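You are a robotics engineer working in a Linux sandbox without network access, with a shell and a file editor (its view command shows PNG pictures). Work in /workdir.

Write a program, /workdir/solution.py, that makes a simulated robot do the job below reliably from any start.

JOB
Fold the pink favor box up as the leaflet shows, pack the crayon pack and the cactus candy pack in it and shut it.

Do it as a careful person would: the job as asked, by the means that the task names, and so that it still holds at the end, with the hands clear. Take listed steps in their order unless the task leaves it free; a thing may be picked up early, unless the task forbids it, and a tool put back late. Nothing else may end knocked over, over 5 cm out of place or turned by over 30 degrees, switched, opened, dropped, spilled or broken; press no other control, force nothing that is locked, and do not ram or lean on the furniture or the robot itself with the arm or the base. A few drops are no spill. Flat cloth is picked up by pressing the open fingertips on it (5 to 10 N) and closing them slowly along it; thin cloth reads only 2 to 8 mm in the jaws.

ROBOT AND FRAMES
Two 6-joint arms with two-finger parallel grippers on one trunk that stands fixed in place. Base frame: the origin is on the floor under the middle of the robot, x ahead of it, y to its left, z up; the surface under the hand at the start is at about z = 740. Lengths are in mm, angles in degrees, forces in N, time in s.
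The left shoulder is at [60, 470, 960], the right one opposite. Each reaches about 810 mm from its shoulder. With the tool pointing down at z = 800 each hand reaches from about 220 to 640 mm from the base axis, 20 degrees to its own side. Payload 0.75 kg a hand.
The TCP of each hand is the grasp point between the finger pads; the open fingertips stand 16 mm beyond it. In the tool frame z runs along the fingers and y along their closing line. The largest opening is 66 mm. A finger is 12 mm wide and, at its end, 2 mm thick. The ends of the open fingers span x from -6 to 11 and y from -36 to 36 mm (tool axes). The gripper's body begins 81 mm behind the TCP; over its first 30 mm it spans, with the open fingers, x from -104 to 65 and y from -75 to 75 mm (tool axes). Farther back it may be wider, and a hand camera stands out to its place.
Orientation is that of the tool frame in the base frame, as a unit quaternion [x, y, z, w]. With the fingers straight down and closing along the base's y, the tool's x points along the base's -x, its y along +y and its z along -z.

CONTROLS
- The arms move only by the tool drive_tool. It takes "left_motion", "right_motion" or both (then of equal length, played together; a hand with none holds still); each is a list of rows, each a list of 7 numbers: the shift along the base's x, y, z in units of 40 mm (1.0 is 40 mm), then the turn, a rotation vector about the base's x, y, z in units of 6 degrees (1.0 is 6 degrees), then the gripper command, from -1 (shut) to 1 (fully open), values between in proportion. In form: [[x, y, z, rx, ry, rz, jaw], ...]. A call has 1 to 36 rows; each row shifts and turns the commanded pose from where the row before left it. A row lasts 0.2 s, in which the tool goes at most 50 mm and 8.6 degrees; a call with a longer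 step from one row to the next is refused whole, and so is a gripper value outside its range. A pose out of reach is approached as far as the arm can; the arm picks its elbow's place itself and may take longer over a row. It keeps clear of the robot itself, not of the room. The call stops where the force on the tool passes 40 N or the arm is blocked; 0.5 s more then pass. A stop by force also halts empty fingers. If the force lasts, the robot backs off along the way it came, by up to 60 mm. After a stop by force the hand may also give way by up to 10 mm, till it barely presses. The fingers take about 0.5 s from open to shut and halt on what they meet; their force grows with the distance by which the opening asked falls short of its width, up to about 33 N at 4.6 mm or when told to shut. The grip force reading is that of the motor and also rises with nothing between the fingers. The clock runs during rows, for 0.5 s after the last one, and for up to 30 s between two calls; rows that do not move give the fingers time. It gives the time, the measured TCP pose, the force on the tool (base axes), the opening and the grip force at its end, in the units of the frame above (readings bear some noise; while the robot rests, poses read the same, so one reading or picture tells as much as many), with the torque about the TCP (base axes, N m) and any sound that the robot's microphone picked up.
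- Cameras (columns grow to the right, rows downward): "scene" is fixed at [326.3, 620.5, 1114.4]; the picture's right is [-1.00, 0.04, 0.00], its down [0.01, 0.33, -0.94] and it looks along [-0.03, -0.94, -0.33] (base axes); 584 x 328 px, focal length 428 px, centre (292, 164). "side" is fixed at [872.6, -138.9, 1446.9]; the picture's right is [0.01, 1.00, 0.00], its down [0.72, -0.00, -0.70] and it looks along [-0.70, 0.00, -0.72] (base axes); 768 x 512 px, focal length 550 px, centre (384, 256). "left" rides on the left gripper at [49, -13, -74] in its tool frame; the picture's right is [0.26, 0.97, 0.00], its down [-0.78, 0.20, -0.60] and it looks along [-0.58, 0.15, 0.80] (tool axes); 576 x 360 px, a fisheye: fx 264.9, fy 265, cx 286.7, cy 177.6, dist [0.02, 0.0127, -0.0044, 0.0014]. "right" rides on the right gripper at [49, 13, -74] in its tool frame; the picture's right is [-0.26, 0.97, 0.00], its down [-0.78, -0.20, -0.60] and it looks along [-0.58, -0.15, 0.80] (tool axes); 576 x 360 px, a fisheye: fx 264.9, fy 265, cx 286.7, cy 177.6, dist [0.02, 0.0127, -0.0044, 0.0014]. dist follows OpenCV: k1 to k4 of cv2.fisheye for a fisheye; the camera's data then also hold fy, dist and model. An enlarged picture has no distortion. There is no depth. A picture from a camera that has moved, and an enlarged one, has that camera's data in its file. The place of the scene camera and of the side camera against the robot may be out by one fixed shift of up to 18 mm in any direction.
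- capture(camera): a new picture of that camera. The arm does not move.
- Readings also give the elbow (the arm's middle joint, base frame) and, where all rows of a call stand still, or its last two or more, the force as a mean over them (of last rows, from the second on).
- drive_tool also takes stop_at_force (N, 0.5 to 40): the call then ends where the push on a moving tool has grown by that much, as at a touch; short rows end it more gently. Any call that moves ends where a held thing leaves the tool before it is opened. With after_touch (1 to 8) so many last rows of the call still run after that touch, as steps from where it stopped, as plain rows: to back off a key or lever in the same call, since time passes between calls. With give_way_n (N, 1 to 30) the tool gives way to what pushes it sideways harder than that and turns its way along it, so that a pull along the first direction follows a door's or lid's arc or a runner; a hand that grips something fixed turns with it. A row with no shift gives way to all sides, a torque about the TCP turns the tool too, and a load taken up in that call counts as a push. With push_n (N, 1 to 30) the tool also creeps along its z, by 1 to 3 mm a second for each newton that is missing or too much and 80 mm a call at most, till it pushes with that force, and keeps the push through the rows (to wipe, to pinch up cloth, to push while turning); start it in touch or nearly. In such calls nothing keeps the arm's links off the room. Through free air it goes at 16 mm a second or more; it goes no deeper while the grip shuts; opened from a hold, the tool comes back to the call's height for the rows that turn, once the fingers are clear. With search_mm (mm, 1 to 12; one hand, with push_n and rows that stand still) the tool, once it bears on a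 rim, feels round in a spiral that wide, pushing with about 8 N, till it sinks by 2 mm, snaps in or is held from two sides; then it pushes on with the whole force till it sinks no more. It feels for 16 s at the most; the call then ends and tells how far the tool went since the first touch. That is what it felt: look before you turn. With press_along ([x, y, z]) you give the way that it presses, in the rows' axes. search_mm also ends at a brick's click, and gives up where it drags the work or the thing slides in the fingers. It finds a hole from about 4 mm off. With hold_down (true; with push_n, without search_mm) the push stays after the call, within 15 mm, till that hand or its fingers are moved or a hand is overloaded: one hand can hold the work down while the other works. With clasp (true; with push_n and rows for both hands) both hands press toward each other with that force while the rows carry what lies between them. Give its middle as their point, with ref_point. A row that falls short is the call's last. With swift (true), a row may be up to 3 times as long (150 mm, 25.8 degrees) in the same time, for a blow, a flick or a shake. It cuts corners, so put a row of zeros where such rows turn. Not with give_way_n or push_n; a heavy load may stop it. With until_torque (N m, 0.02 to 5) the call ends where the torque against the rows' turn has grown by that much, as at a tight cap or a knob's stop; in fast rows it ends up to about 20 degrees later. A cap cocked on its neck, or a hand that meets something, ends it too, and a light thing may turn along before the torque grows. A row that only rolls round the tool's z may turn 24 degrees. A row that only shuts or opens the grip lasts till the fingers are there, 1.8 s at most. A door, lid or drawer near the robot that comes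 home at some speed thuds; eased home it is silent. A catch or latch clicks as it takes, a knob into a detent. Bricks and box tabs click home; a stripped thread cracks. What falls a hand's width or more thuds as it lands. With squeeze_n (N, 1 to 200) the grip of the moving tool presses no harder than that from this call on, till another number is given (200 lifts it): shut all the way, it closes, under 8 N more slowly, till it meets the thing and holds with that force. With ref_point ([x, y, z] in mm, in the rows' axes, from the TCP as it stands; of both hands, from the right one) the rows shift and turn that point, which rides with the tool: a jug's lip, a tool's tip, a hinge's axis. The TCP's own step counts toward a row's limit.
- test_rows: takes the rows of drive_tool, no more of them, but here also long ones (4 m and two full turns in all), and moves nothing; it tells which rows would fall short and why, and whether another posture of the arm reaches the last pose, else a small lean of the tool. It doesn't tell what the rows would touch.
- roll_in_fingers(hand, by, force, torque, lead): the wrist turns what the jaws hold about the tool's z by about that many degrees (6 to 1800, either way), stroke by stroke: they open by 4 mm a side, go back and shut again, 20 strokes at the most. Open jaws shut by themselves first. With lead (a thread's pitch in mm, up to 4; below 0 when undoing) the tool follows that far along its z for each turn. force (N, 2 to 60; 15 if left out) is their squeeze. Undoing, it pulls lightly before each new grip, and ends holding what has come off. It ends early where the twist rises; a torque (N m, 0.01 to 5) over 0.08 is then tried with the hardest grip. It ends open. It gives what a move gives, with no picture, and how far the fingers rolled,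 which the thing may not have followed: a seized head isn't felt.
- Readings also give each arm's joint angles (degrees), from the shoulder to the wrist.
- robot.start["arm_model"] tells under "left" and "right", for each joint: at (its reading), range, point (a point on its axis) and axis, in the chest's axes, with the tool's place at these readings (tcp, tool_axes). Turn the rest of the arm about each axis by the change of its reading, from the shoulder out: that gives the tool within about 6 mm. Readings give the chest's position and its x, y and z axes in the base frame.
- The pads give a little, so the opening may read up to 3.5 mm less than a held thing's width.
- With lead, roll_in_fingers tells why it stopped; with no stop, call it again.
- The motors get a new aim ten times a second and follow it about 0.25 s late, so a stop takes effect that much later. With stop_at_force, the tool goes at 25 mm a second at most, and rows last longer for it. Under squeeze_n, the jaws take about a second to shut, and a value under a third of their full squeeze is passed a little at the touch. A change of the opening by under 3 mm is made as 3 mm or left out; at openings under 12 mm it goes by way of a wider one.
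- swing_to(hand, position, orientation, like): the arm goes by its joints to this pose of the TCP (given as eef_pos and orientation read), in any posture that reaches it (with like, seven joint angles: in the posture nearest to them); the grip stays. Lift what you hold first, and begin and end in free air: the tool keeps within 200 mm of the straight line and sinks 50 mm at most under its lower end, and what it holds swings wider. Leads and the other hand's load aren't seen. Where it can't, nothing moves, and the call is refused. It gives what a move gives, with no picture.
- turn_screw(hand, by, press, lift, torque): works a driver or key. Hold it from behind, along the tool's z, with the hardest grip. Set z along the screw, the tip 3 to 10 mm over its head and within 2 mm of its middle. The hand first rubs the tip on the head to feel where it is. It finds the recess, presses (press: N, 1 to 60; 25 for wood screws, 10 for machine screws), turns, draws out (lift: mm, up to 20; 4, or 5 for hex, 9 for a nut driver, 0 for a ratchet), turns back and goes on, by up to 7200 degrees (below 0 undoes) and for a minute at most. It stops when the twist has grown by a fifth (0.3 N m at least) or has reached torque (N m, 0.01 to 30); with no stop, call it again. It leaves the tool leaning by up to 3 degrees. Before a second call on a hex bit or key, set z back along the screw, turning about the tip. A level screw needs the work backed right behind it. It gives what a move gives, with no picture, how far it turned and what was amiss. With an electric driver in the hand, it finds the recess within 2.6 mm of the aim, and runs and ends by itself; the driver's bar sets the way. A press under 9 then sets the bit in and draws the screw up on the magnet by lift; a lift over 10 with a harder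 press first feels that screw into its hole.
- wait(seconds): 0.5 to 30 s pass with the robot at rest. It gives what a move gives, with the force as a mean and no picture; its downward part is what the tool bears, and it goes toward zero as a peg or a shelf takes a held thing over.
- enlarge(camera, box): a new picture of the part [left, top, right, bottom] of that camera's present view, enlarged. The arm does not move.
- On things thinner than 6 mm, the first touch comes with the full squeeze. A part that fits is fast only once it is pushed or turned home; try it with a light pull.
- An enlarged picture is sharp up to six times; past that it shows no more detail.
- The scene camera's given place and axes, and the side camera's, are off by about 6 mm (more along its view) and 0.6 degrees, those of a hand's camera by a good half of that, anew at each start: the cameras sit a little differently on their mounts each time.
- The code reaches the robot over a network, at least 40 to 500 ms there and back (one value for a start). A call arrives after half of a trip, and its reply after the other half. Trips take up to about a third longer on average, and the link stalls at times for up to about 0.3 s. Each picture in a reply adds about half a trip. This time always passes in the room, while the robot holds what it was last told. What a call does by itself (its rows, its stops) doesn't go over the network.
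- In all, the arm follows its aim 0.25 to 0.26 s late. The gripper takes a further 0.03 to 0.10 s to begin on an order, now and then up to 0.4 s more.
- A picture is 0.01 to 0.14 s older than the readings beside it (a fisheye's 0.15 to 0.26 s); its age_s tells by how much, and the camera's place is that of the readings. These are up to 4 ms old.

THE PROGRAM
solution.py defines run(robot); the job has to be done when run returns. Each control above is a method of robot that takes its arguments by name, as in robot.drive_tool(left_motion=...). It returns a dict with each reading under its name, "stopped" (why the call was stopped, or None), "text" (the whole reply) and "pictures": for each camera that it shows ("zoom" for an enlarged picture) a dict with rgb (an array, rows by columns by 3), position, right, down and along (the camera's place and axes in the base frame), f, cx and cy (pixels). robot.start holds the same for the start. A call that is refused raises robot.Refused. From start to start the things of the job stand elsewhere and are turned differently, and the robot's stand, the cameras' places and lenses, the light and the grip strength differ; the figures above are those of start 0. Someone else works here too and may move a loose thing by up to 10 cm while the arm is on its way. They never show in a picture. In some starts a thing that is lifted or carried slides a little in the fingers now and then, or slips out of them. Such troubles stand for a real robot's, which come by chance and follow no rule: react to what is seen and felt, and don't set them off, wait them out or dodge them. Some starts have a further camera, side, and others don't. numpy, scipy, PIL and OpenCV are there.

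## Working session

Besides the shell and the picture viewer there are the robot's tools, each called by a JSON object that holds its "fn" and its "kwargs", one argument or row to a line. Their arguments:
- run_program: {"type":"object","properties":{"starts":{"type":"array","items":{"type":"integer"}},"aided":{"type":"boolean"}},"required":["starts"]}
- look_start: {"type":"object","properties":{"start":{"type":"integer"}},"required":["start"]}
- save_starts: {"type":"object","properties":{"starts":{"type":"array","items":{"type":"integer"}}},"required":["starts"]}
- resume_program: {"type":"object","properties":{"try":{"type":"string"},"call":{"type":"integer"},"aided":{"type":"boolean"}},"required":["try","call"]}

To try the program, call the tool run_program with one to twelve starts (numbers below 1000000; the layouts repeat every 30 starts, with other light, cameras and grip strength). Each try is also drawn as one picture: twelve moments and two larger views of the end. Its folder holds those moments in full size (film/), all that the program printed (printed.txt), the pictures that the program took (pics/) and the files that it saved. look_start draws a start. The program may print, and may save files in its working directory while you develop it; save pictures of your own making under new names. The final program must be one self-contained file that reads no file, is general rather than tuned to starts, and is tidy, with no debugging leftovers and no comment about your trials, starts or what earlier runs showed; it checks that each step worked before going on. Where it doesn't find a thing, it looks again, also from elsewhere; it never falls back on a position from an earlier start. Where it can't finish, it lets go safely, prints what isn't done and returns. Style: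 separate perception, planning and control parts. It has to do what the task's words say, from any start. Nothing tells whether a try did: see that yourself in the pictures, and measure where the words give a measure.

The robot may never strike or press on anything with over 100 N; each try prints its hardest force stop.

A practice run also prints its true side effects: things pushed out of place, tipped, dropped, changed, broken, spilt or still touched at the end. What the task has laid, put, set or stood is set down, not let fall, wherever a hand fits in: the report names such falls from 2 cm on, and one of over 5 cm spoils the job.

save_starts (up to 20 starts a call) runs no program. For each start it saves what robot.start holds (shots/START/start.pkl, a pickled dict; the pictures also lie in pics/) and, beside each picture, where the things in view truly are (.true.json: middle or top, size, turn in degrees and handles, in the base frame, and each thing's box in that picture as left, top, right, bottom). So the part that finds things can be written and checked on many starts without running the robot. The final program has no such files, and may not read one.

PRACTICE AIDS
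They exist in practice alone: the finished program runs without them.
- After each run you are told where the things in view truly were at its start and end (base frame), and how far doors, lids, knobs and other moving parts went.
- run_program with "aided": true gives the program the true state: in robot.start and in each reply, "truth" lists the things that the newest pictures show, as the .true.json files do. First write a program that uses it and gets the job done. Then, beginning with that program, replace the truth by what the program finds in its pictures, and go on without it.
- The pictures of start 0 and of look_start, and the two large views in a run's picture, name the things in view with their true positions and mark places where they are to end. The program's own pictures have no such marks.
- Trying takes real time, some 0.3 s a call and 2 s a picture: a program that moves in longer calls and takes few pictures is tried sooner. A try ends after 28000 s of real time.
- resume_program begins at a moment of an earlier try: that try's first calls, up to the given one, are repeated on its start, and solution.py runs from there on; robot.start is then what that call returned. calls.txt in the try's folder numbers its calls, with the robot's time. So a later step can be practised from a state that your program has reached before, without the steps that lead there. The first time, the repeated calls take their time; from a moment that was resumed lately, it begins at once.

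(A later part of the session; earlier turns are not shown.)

```bash
cd /workdir && ls && wc -l src/*
```

```text
exp
pics
runs
shots
solution.py
src
start0
tmp
tools
  197 src/a_geometry.py
  454 src/b_perception.py
  273 src/c_control.py
  847 src/d_planning.py
 1771 total
```

```bash
cd /workdir && grep -n "def \|^class " src/d_planning.py && cat tools/build.py
```

```text
10:class Hand:
16:    def __init__(self, arm, tracker):
20:    def vector(self, shift):
23:    def point(self, place):
26:    def to(self, *pose, **more):
29:    def at(self, place, lean=None, opening=None, speed=150, **more):
33:    def by(self, shift, speed=150, **more):
36:    def aside(self, lean=(20, 0, 90)):
42:    def jaws(self, opening):
45:    def push(self, force, **more):
48:    def pause(self, seconds):
51:    def lift_off(self, height):
57:    def finger(self, place, lean, opening, other, speed=50, **more):
63:    def across_side(self, out, up, lean, opening=OPEN, speed=40, **more):
67:    def astride(self, angle, radius, out, back, up=0.52, speed=50, opening=OPEN, hinge=FLOOR_U, roll=None):
77:    def turned(self, key, place, angle):
83:    def with_lid(self, key, angle):
87:    def holds_two_layers(self):
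91:class Job:
98:    def __init__(self, robot):
106:    def steps(self):
126:    def move(self, *keys, **options):
129:    def fold(self, name):
132:    def look(self, folds=None, slide=4.0, or_else=()):
140:    def approach(self, plan, folds=None):
153:    def room(self, keys):
156:    def easiest(self, options):
160:    def withdraw(self, hand):
172:    def back_off(self):
177:    def recover(self):
183:    def astray(self):
187:    def bring_back(self, hand, yaw=0):
197:    def survey(self):
219:    def spot(self, name, pictures, tolerance):
226:    def search(self, name):
239:    def pick(self, name, goal, goal_headings, pitches):
243:        def wrist_travel(keys):
247:        def plan(middle, heading):
281:    def draw_out(self, name, middle):
293:    def check_grip(self, name):
298:    def make_room(self):
317:    def short_of_stand(self, x):
323:    def straighten(self):
326:    def slide(self, goal, slack=1.0):
328:        def way(hand):
337:        def above(height, opening, **more):
361:    def pry_wing(self):
381:    def crease_walls(self):
414:    def creased(self):
419:    def fold_front(self):
424:        def edge(angle):
428:        def face(angle, opening, speed=50):
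452:    def hold_floor(self, hand):
457:    def reach_in(self, hand):
461:    def fold_ears(self, hand, helper):
465:        def front(along, out, inside, opening, speed, pitch=-12):
469:        def back(angle, along=36, gap=0, speed=50, **more):
500:    def lock_side(self, hand, close):
515:    def press_rim(self, hand):
527:    def side_stands(self, hand):
530:    def tabs_clicked(self):
533:    def look_at_side(self, hand):
539:    def close_left_side(self):
564:    def grip_back_wall(self):
579:    def square_front_wall(self):
583:        def finger(u, up, speed):
591:    def square_back_wall(self):
602:    def release_back_wall(self):
616:    def close_right_side(self):
631:    def on_left_wall(self, tilt, opening=0, up=0):
636:    def grip_left_wall(self):
643:    def release_left_wall(self):
647:    def keep_at_workplace(self):
652:    def raise_side(self, hand, u, lift, lower):
654:        def under(angle, radius=95, speed=60, **more):
670:    def roll_side(self, hand):
678:        def behind(angle, bend, lean, along, gap=0, speed=40, **more):
694:    def pinch_side(self, hand):
712:    def pack(self, name):
732:    def pinch_wing(self, hand, lean, sweep, height):
739:        def finger(u, out, opening, speed=60, up=sweep, **more):
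760:    def check_pinch(self, hand):
766:    def fold_wings(self):
790:    def shut_lid(self):
794:        def lid(angle, **more):
797:        def tuck(u, up, pitch=-15, speed=60, **more):
822:    def check_wings(self):
831:def run(robot):
# build.py final | build.py dev [last_step] [max_setbacks] [checkpoint.pkl]
import sys,glob,base64,zlib
src=''.join(open(f).read() for f in sorted(glob.glob('/workdir/src/*.py')))
if sys.argv[1]=='dev':
    a=sys.argv[2:]+[None]*3
    src+=open('/workdir/tools/dev.py').read()+f'LAST={a[0] or 99}\nMAXSET={a[1] or 99}\n'
    src+='BLOB='+(f'pickle.loads(zlib.decompress(base64.b64decode({base64.b64encode(zlib.compress(open(a[2],"rb").read()))!r})))' if a[2] else 'None')+'\n'
compile(src,'s','exec');open('/workdir/solution.py','w').write(src)
```

```bash
cd /workdir && sed -n 1,200p src/d_planning.py
```

```text
# =============================================================================
# Planning
# =============================================================================

BACKWARD, OUTWARD, INWARD = (1, 0, 0), (0, 1, 0), (0, -1, 0)


class Hand:
    """Makes one hand's waypoints.

    A place is (toward the lid, outward, up) in the box's frame; a lean holds the angles of `attitude`.
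    """

    def __init__(self, arm, tracker):
        self.arm, self.tracker = arm, tracker
        self.name, self.side = arm.hand, SIDE[arm.hand]

    def vector(self, shift):
        return rot_z(self.tracker.place()[2]) @ (np.array(shift) * (1, self.side, 1))

    def point(self, place):
        return np.r_[self.tracker.place()[:2], TABLE] + self.vector(place)

    def to(self, *pose, **more):
        return Key(self.name, *pose, **more)

    def at(self, place, lean=None, opening=None, speed=150, **more):
        axes = lean and rot_z(self.tracker.place()[2]) @ attitude(self.name, *lean)
        return self.to(self.point(place), axes, opening, speed, **more)

    def by(self, shift, speed=150, **more):
        return self.to(self.arm.aim()[0] + self.vector(shift), speed=speed, **more)

    def aside(self, lean=(20, 0, 90)):
        """Clear of the box, with the jaws open and the camera on it."""
        x, y, _ = self.tracker.place()
        position = np.clip(x - 10, 330, 390), y + 190 * self.side, TABLE + 115
        return self.to(position, attitude(self.name, *lean), OPEN, swing=True)

    def jaws(self, opening):
        return self.to(opening=opening)

    def push(self, force, **more):
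        return self.to(force=-force * UP, **more)

    def pause(self, seconds):
        return self.to(rows=seconds / 0.2)

    def lift_off(self, height):
        """Ease off a push, rise straight up and open."""
        position = self.arm.pose()[0]
        return [self.to(position, force=0), self.to(position + 20 * UP, rows=1.5),
                self.to(position + height * UP, opening=OPEN)]

    def finger(self, place, lean, opening, other, speed=50, **more):
        """One fingertip at a place, with the second one toward `other`."""
        key = self.at(place, lean, opening, speed, **more)
        key.position += key.axes[:, 1] * np.sign(key.axes[:, 1] @ self.vector(other)) * opening / 2
        return key

    def across_side(self, out, up, lean, opening=OPEN, speed=40, **more):
        """Jaws across the middle of the side wall, with the inner fingertip at this place."""
        return self.finger((0, out, up), (lean, 0, 180, -10), opening, OUTWARD, speed, **more)

    def astride(self, angle, radius, out, back, up=0.52, speed=50, opening=OPEN, hinge=FLOOR_U, roll=None):
        """Jaws round the side edge of a panel that stands at `angle`, with the lower finger behind it."""
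        roll = roll or min(angle, 105)
        body = self.vector((back, np.sqrt(1 - back ** 2 - up ** 2), up))
        normal = self.vector((-sin(roll), 0, cos(roll)))
        jaws = unit(normal - body * (normal @ body))
        place = self.point((hinge + radius * cos(angle), out, HALF_CARD + radius * sin(angle)))
        axes = np.c_[self.side * np.cross(jaws, body), -self.side * jaws, -body]
        return self.to(place + jaws * opening / 2 - HALF_CARD * normal, axes, opening, speed)

    def turned(self, key, place, angle):
        """A key carried along with a panel that folds toward the front about a crease at `place`."""
        hinge, turn = self.point(place), rotation(-self.side * angle * self.vector(OUTWARD))
        key.position, key.axes = hinge + turn @ (key.position - hinge), turn @ key.axes
        return key

    def with_lid(self, key, angle):
        """A key for the upright lid, carried along as the lid is lowered by `angle`."""
        return self.turned(key, (FLOOR_U, 0, HALF_CARD + WALL), angle)

    def holds_two_layers(self):
        return 3.8 < self.arm.width < 9


class Job:
    """The steps of the job. Each one checks its result, raises Setback if it is amiss, and can be done again."""

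    PARKING = np.array([500.0, 385.0])
    WORKPLACE = np.array([372.0, 0.0, 0.0])
    HOLDING = (20, 0, -90)

    def __init__(self, robot):
        self.tracker = Tracker()
        self.driver = Driver(robot, self.tracker)
        self.hands = {name: Hand(arm, self.tracker) for name, arm in self.driver.arms.items()}
        self.left, self.right = self.both = self.hands["left"], self.hands["right"]
        self.stand, self.table_edge = np.zeros((0, 2)), BASE_X
        self.packs = {}

    def steps(self):
        left, right = self.both
        return [("find the blank and the packs", self.survey),
                ("make room round the blank", self.make_room),
                ("lay the blank straight", self.straighten),
                ("lift the lid's edge", self.pry_wing),
                ("crease the front and the back wall", self.crease_walls),
                ("fold the front wall up", self.fold_front),
                ("fold the left ears in", self.fold_ears, left, right),
                ("fold the right ears in", self.fold_ears, right, left),
                ("roll the left wall in and lock it", self.lock_side, left, self.close_left_side),
                ("roll the right wall in and lock it", self.lock_side, right, self.close_right_side),
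                ("pack the crayons", self.pack, "crayon pack"),
                ("pack the candy", self.pack, "candy pack"),
                ("fold the lid's wings in", self.fold_wings),
                ("shut the lid", self.shut_lid),
                ("make sure that the wings are inside", self.check_wings)]

    # ---- shared moves

    def move(self, *keys, **options):
        self.driver.move(*keys, **options)

    def fold(self, name):
        return self.tracker.fold(name)

    def look(self, folds=None, slide=4.0, or_else=()):
        """Bring what is known up to date; `folds` are the angles that should have changed, `or_else` other outcomes."""
        pictures = [self.driver.picture(hand) for hand in SIDE]
        pictures.append(self.driver.scene_picture(self.left.point((40, 0, 50)), 300))
        if self.tracker.update_from_best([folds or {}, *or_else], pictures, slide) < GOOD_FIT:
            raise Setback("the box does not look as it should")
        return pictures

    def approach(self, plan, folds=None):
        """Go through the planned keys, look from there, and follow the box if it isn't where it was."""
        self.move(*plan(), free=True)
        for _ in range(3):
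            self.look(folds)
            keys, folds = {key.hand: key for key in plan()}.values(), None
            off = max(np.linalg.norm(key.position - self.hands[key.hand].arm.aim()[0]) for key in keys)
            if off > 30:
                raise Setback("the box has been moved")
            self.move(*keys, exact=True)
            if off < 8:
                return

    def room(self, keys):
        return min(room(key.hand, key.position, key.axes, self.stand) for key in keys)

    def easiest(self, options):
        """The first list of keys that leaves the arm room, or else the one with the most room."""
        return max(options, key=lambda keys: min(self.room(keys), 0))

    def withdraw(self, hand):
        """Put down a pack, let go, draw the fingers out along their length and go aside."""
        if hand.arm.width - hand.arm.opening > 35:
            self.move(hand.to(np.r_[hand.arm.aim()[0][:2], TABLE + 80]), hand.at((-25, 50, 80)),
                      hand.at((-25, 240, 80)), hand.at((-25, 240, 6), speed=80))
        position, axes = hand.arm.aim()
        back = position - 70 * axes[:, 2]
        high = np.r_[back[:2], max(back[2], TABLE + 130)]
        self.move(hand.push(0), hand.jaws(np.clip(hand.arm.width + 12, 38, OPEN)))
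        self.move(hand.to(back, speed=70), hand.to(high), hand.to(hand.aside().position + 15 * UP), hand.aside(),
                  free=True, squeeze_n=200)

    def back_off(self):
        """Withdraw both hands; one that holds the box goes last."""
        for hand in sorted(self.both, key=lambda hand: hand.arm.width - hand.arm.opening > 1.2 or hand.arm.pressing):
            self.withdraw(hand)

    def recover(self):
        """After a setback, get clear and find out how the box is now."""
        self.back_off()
        self.look({name: angle for name, angle in self.tracker.folds().items()
                   if angle > 4 or not name.endswith(("top", "inner"))}, slide=20)

    def astray(self):
        """Whether the box has wandered too far for both hands to work on it."""
        return (np.abs(self.tracker.place() - self.WORKPLACE - (8, 0, 0)) > (28, 40, 13)).any()

    def bring_back(self, hand, yaw=0):
        """Carry the box to the workplace, with the hand that grips it."""
        position, axes = hand.arm.aim()
        (x, y, _), turn = self.WORKPLACE, rot_z(yaw - self.tracker.place()[2])
        self.move(hand.to((x, y, TABLE) + turn @ (position - hand.point((0, 0, 0))), turn @ axes, speed=50))
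        self.tracker.expect_place(x, y, yaw)
        self.look()

    # ---- finding things

    def survey(self):
        """Find the blank, and learn the errors of the arms and cameras by viewing it from several postures."""
        pictures = [self.driver.picture(hand) for hand in SIDE]
        unsighted = {p.camera for p in pictures if not self.tracker.sight_fingers(p)}
```

```bash
cd /workdir && sed -n 495,847p src/d_planning.py
```

```text
        if min(self.fold(front_ear), self.fold(back_ear)) < 70:
            raise Setback("an ear stands out")

    # ---- side walls

    def lock_side(self, hand, close):
        """Roll a side wall in till its tabs have clicked into the floor, and press it home."""
        if not self.side_stands(hand):
            close()
            self.look_at_side(hand)
        elif not self.tabs_clicked():
            self.approach(lambda: [hand.across_side(52, 90, -2, speed=150, swing=True)])
            self.pinch_side(hand)
        if not (self.side_stands(hand) and self.tabs_clicked()):
            raise Setback(f"the {hand.name} wall has not locked")
        self.press_rim(hand)
        parts = "outer", "top", "inner", "back ear", "front ear"
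        self.tracker.expect({f"{hand.name} {part}": 90 for part in parts}, 1)
        self.look()

    def press_rim(self, hand):
        """Press on the inner edge of a side wall's top, and farther out if the fingers slide off that."""
        for out in (77.5, 79.5, 81.5):
            self.move(hand.at((-10, out, 90), (-5, 0, 90, -8), 0), hand.at((-10, out, 66)), exact=True)
            self.driver.press([hand.name], 24, 58)
            borne = hand.arm.pose()[0][2] > TABLE + 45
            self.move(hand.push(0), hand.at((-10, out, 85)), hand.at((-10, 150, 110)), hand.aside(), free=True)
            if borne:
                return
            self.look()
        raise Setback(f"the fingers slide off the {hand.name} wall")

    def side_stands(self, hand):
        return self.fold(f"{hand.name} outer") > 78

    def tabs_clicked(self):
        return self.driver.heard.count("click") >= 2

    def look_at_side(self, hand):
        """Unless its tabs have clicked, a side wall may have sprung open, and the back wall with it."""
        names = [f"{hand.name} {part}" for part in ("outer", "top", "inner")]
        standing, sprung = dict(zip(names, (90, 82, 98))), dict(zip(names, (50, 45, 60)))
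        self.look(standing, or_else=() if self.tabs_clicked() else (sprung, {**sprung, "back": 48}))

    def close_left_side(self):
        """Hold the back wall upright, lift the box by it to get under the left side, and roll that in."""
        left, right = self.both
        if not left.arm.force.any():
            if self.fold("left outer") < 15:
                self.slide(self.WORKPLACE, 2.5)
            self.move(right.aside(), free=True)
            self.reach_in(left)
            self.hold_floor(left)
        self.approach(lambda: [right.astride(60, 90, 170, 0.4, 0.5, 150), right.astride(24, 68, 160, 0.4, 0.45, 120)])
        try:
            self.grip_back_wall()
            self.raise_side(left, 28, [right.by((0, 0, 22), 40)], [right.by((0, 0, 0), 40), right.push(15)])
            for _ in range(3):
                self.square_front_wall()
                self.square_back_wall()
                if self.roll_side(left):
                    break
        except Setback:
            self.withdraw(left)
            self.look({"left outer": self.fold("left outer"), "back": 87, "right back ear": 170})
            raise
        finally:
            self.release_back_wall()

    def grip_back_wall(self):
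        """While the left hand holds the floor, the right one raises the back wall and grips it with its ear."""
        left, right = self.both
        self.move(right.astride(24, 68, 70, 0.4, 0.45, 80), right.astride(60, 52, 70, 0.45, 0.42),
                  right.astride(96, 36, 70, 0.45, 0.42))
        self.move(right.astride(94, 36, 66, 0.3, 0.42, opening=40), right.astride(92, 36, 58, 0, 0.42, opening=30),
                  right.astride(91, 36, 58, 0, 0.42, opening=6, roll=90), right.jaws(0), right.pause(0.4),
                  left.push(12))
        self.move(left.push(0), left.at((-25, 40, 115)), left.at((-25, 170, 115)), left.aside(), free=True)
        self.look({"back": 87, "right back ear": 170})
        if self.fold("back") < 72 or right.arm.width < 1:
            raise Setback("the back wall is not in the fingers")
        if self.astray():
            self.bring_back(right)

    def square_front_wall(self):
        """Push the front wall upright. It stays nearly so, and the side wall's top can then pass over its ear."""
        left = self.left

        def finger(u, up, speed):
            return left.finger((u, 15, up), self.HOLDING, 36, BACKWARD, speed)

        self.reach_in(left)
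        self.move(finger(-82, 75, 150), finger(-82, 44, 80), finger(-52, 44, 40), left.pause(0.4), finger(-70, 46, 25))
        self.move(finger(-75, 100, 150), left.at((-25, 170, 120)), left.aside(), free=True)
        self.tracker.expect({"front": 86}, 3)

    def square_back_wall(self):
        """Turn the grip about the back wall's crease till that is nearly upright, for the side to lean on."""
        right = self.right
        for _ in range(2):
            short = np.clip(87.5 - self.fold("back"), -7, 7)
            if abs(short) < 2.5:
                return
            upright = right.turned(right.to(*right.arm.aim(), rows=3), (FLOOR_U, 0, 0), short)
            self.move(right.push(6), upright, right.push(15))
            self.look({"back": 87})

    def release_back_wall(self):
        """Let go of the back wall; unless the left side keeps it up, it is let down along its arc."""
        right = self.right
        if self.side_stands(self.left):
            angle, away = 84, [right.by((0, 20, 25), 60), right.by((0, 90, 45), 80)]
        else:
            self.reach_in(self.left)
            self.hold_floor(self.left)
            angle, away = 42, [right.astride(*pose) for pose in ((90, 36, 66, 0.3, 0.42), (60, 52, 70, 0.45, 0.42),
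                                                                 (26, 68, 70, 0.4, 0.45), (26, 68, 170, 0.4, 0.45, 80))]
        self.move(right.push(0), right.jaws(40), right.pause(0.2), *away,
                  right.at((10, 190, 115)), right.aside(), free=True)
        self.tracker.expect({"back": angle, "right back ear": 110})

    def close_right_side(self):
        """Hold the left wall, push the pried wing back, tip the box to get under the right side, and roll that in."""
        left, right = self.both
        self.grip_left_wall()
        if self.fold("right outer") < 15:
            self.move(right.at((0, 150, 118), (50,), 0, swing=True), right.at((5, 106, 118)),
                      right.at((74, 106, 118), speed=70), right.pause(0.4),
                      right.at((30, 110, 118)), right.at((15, 160, 110)), free=True)
            self.tracker.expect({"right wing": 0, "lid": -2, "right back ear": 130})
        self.raise_side(right, -5, [self.on_left_wall(9, up=3)], [self.on_left_wall(-1), left.push(15)])
        for _ in range(3):
            if self.roll_side(right):
                break
        self.release_left_wall()

    def on_left_wall(self, tilt, opening=0, up=0):
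        """The left jaws round the left wall, with the box tipped toward it by `tilt`."""
        place = (-10, 88 + 42 * sin(tilt) - 3 * cos(tilt), 42 * cos(tilt) + 3 * sin(tilt) + up)
        return self.left.at(place, (tilt, 0, 180, -10), opening, 50)

    def grip_left_wall(self):
        left = self.left
        self.approach(lambda: [left.at((-10, 85, 85), (0, 0, 180, -10), OPEN, swing=True)])
        self.move(self.on_left_wall(0, 40), left.jaws(0), left.pause(0.4))
        if self.astray():
            self.bring_back(left)

    def release_left_wall(self):
        left = self.left
        self.move(left.push(0), left.jaws(40), left.by((0, 0, 50)), left.aside(), free=True)

    def keep_at_workplace(self):
        if self.astray():
            self.grip_left_wall()
            self.release_left_wall()

    def raise_side(self, hand, u, lift, lower):
        """Crease a side wall: a finger gets under it between the other hand's `lift` and `lower` keys."""
        def under(angle, radius=95, speed=60, **more):
            place = (u * max(0, 1 - angle / 60), FLOOR_V + radius * cos(angle), max(5, HALF_CARD + radius * sin(angle)))
            return hand.finger(place, (50,), OPEN, INWARD, speed, **more)

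        if self.fold(f"{hand.name} outer") > 32:
            self.move(*lower)
            return
        self.approach(lambda: [under(15, 145, 150, swing=True)])
        self.move(under(0, 135, 80), exact=True)
        self.move(*lift)
        self.move(under(0, 92, 50))
        self.move(*lower)
        self.move(*[under(angle) for angle in (15, 30, 50, 70, 85, 98)])
        self.move(under(80, speed=90), under(55, speed=90), under(45, 150, 120))
        self.tracker.expect({f"{hand.name} outer": 44})

    def roll_side(self, hand):
        """Roll a side wall over its ears and pinch it; returns whether it then stands.

        A straight wall is pushed over by one finger; one that is creased already needs the other one behind it.
        """
        outer, top, inner = (f"{hand.name} {part}" for part in ("outer", "top", "inner"))
        curl, finger = self.fold(top) + self.fold(inner), hand.across_side

        def behind(angle, bend, lean, along, gap=0, speed=40, **more):
            place = outer_face("left inner", along, 0, {"left outer": angle, "left top": max(bend, curl)}, gap)
            return finger(*place[1:], lean, OPEN, speed, **more)

        self.driver.heard = ""
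        self.approach(lambda: [behind(42, 2, 8, 45, 40, 150, swing=True), behind(42, 2, 8, 40, 20, 80)], {outer: 44})
        self.tracker.expect({top: 30, inner: 40})
        if curl < 30:
            self.move(behind(60, 5, 14, 30, 12), behind(80, 8, 17, 15, 4), behind(90, 35, 17, 14),
                      behind(90, 70, 12, 15, speed=30), finger(65, 50, 3, speed=30))
        else:
            self.move(finger(98, 72, 18), finger(73, 59, 18), finger(68, 59, 18, 60), finger(62, 61, 18, 52),
                      finger(57, 62, 18, 40), finger(58, 59, 17, 33), finger(60, 48, 6, 32))
        self.pinch_side(hand)
        return self.side_stands(hand)

    def pinch_side(self, hand):
        """Pinch a side wall flat, and draw it down with a light grip so that its tabs enter the floor."""
        finger = hand.across_side
        self.move(finger(62, 36, -2, 33), finger(62, 9, -3, 33))
        self.move(finger(85, 10, -3, 0), hand.pause(0.4))
        for attempt in range(3):
            if attempt:  # a grip that has not eased can't slide down; one that shuts anew keeps to the limit
                self.move(hand.push(0), finger(76, 10, -3, 16))
                self.move(finger(85, 12, -3, 0), hand.pause(0.8))
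            self.move(hand.pause(0.6), finger(85, 4, -3, 0), hand.push(14, rows=3), squeeze_n=6)
            if self.tabs_clicked():
                break
        self.move(hand.push(0), finger(65, 8, -3, 40), finger(65, 65, -3, 40, 100), finger(60, 95, -3, OPEN, 100),
                  squeeze_n=200)
        self.look_at_side(hand)

    # ---- packing

    def pack(self, name):
        """Carry a pack low over the table, lift it over the wall in front of the wing and set it on the floor."""
        hand, width = self.hands[PACKS[name][0]], PACKS[name][2]
        lean = (0, 0, 180, -12)
        self.keep_at_workplace()
        self.pick(name, hand.point((3, 29, 0))[:2], self.tracker.place()[2:], (-12,))
        self.move(hand.by((0, 0, 15), 60), hand.at((-15, 190, 22), lean, swing=True), free=True)
        self.look()
        self.check_grip(name)
        self.move(hand.at((-20, 150, 78), lean), hand.at((-20, 50, 78)), hand.at((3, 29, 78)), exact=True)
        self.check_grip(name)
        self.move(hand.at((3, 29, 9), speed=80), hand.pause(0.4), hand.jaws(width + 8))
        self.move(hand.at((3, 29, 70)), hand.at((-10, 29, 100), opening=OPEN), free=True, squeeze_n=200)
        pictures = self.look()
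        self.move(hand.at((-20, 170, 110)), hand.aside(), free=True)
        if max(area_in_box(self.tracker, picture, name) for picture in pictures) < 1200:
            raise Setback(f"the {name} is not in the box")

    # ---- the lid

    def pinch_wing(self, hand, lean, sweep, height):
        """Sweep a wing round the lid's edge and pinch it against the lid.

        The box turns along in the other hand's grip, so each part of the arc is aimed anew.
        """
        wing = f"{hand.name} wing"

        def finger(u, out, opening, speed=60, up=sweep, **more):
            return hand.with_lid(hand.finger((u, out, up), lean, opening, BACKWARD, speed, **more), self.fold("lid"))

        for _ in range(3):
            closing, pinch = finger(36, 50, 30, up=height), finger(54, 50, 0, up=height)
            if self.fold(wing) > 55:
                self.move(finger(23, 150, 46, 120, swing=True), free=True)
            else:
                self.move(finger(82, 150, 1, 120, swing=True), finger(80, 109, 1, 100), free=True)
                self.move(finger(50, 108, 20))
                for angle, opening in ((35, 30), (48, 40), (62, 46), (80, 46)):
                    self.move(finger(FLOOR_U - 33 * sin(angle), 75 + 33 * cos(angle), opening))
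                    self.look({wing: angle}, slide=10)
            self.move(finger(23, 72, 46), finger(27, 59, 40), closing)
            self.move(pinch, hand.pause(0.4))
            if hand.holds_two_layers():
                return
            self.move(hand.jaws(40), hand.by((0, 110, 10), 80), free=True)
            self.look({wing: 45}, slide=10)
        raise Setback("the wing was not caught")

    def check_pinch(self, hand):
        """Feel a pinch once the other hand has let go; till then a wing that lies askew can pass for a folded one."""
        self.look({f"{hand.name} wing": 170 if hand.holds_two_layers() else 10}, slide=10)
        if not hand.holds_two_layers():
            raise Setback(f"the {hand.name} wing is not folded")

    def fold_wings(self):
        """Each hand holds the lid while the other folds a wing; the left one keeps its pinch."""
        left, right = self.both
        if self.fold("right wing") < 30:
            self.keep_at_workplace()
        self.approach(lambda: [left.at((56, 170, 120), (70, 0, -90), OPEN, swing=True),
                               right.at((40, 185, 125), (70, 0, 90), OPEN, swing=True)])
        if self.fold("left wing") > 55:
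            self.move(right.at((0, 130, 60), (40,), 0, swing=True), right.at((0, 94, 35), speed=60), free=True)
            self.pinch_wing(left, (70, 0, -90), 122, 128)
        else:
            self.move(left.at((56, 150, 116), opening=50), left.at((56.5, 48, 116), speed=90),
                      left.jaws(0), left.pause(0.4), right.at((80, 170, 120), opening=0))
            if not 0.8 < left.arm.width < 4:
                raise Setback("the lid is not in the fingers")
            self.pinch_wing(right, (70, 0, 90), 116, 116)
            self.move(left.jaws(40), left.by((0, 105, 0)), free=True)
            self.check_pinch(right)
            self.pinch_wing(left, (70, 0, -90), 122, 128)
            self.move(right.by((-10, 2, 0), 60, opening=50), right.by((-14, 50, 12), 80, opening=OPEN))
        self.move(right.at((40, 150, 145), opening=OPEN), free=True)
        self.tracker.expect({"right wing": 100})
        self.check_pinch(left)

    def shut_lid(self):
        """Tilt the lid, bend its flap under, let that dip behind the front wall, and press the lid down."""
        left, right = self.both

        def lid(angle, **more):
            return left.with_lid(left.at((54, 50, 128), (70, 0, -90), 0, 70, **more), angle)

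        def tuck(u, up, pitch=-15, speed=60, **more):
            return right.finger((u, -15, up), (12, 0, -90, pitch), OPEN, BACKWARD, speed, **more)

        if left.arm.opening > 0:
            self.fold_wings()
        self.bring_back(left, -7)
        self.move(*map(lid, np.linspace(self.fold("lid"), 48, 5)[1:]), right.at((0, 160, 190)))
        self.look({"lid": 48})
        self.move(tuck(-48, 185, -5, 150, swing=True), tuck(-53, 158, -10), free=True)
        self.move(tuck(-62, 125), tuck(-60, 95), tuck(-50, 75), tuck(-20, 80))
        self.move(tuck(-30, 70, rows=3), tuck(-40, 60, rows=3), lid(58, rows=3), lid(68, rows=3))
        self.move(tuck(-66, 72), tuck(-70, 110), free=True)
        self.look({"lid": 68, "tuck": 103}, slide=10)
        if self.fold("tuck") < 80:
            raise Setback("the flap is not behind the front wall")
        self.move(right.at((-30, 0, 125)), right.at((-30, 0, 115), (0, 0, -90), 0), right.at((-30, 0, 86), speed=60))
        position, axes = left.arm.aim()
        self.move(left.jaws(16), left.pause(0.2), left.to(position - 80 * axes[:, 2], speed=70))
        self.move(right.at((-30, 0, 60), speed=40), right.push(15), right.pause(1))
        self.move(right.push(0), right.at((-30, 25, 120)), right.at((-30, 150, 130)), right.aside(),
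                  left.aside(), free=True)
        self.look({"lid": 90, "tuck": 90, "left wing": 100})
        if self.fold("lid") < 82:
            raise Setback("the lid does not stay shut")

    def check_wings(self):
        """Look from above, where a wing that was left outside shows against the table."""
        self.move(*[hand.at((-15, 115, 150), (0,), OPEN, swing=True) for hand in self.both], free=True)
        self.look({"left wing": 100, "right wing": 100})
        self.move(*[hand.aside() for hand in self.both], free=True)
        if min(self.fold("left wing"), self.fold("right wing")) < 60:
            raise Setback("a wing sticks out")


def run(robot):
    """Take the steps in their order, each one up to five times."""
    job = Job(robot)
    steps, setbacks = job.steps(), []
    while steps and len(setbacks) < 5:
        _, step, *arguments = steps[0]
        try:
            if setbacks:
                job.recover()
            step(*arguments)
            steps, setbacks = steps[1:], []
        except (Setback, robot.Refused, np.linalg.LinAlgError) as setback:
            setbacks.append(setback)
    if steps:
        with suppress(Setback):
            job.back_off()
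        print(f"Gave up, as {setbacks[-1]}. Not done: {'; '.join(step[0] for step in steps)}.")
```

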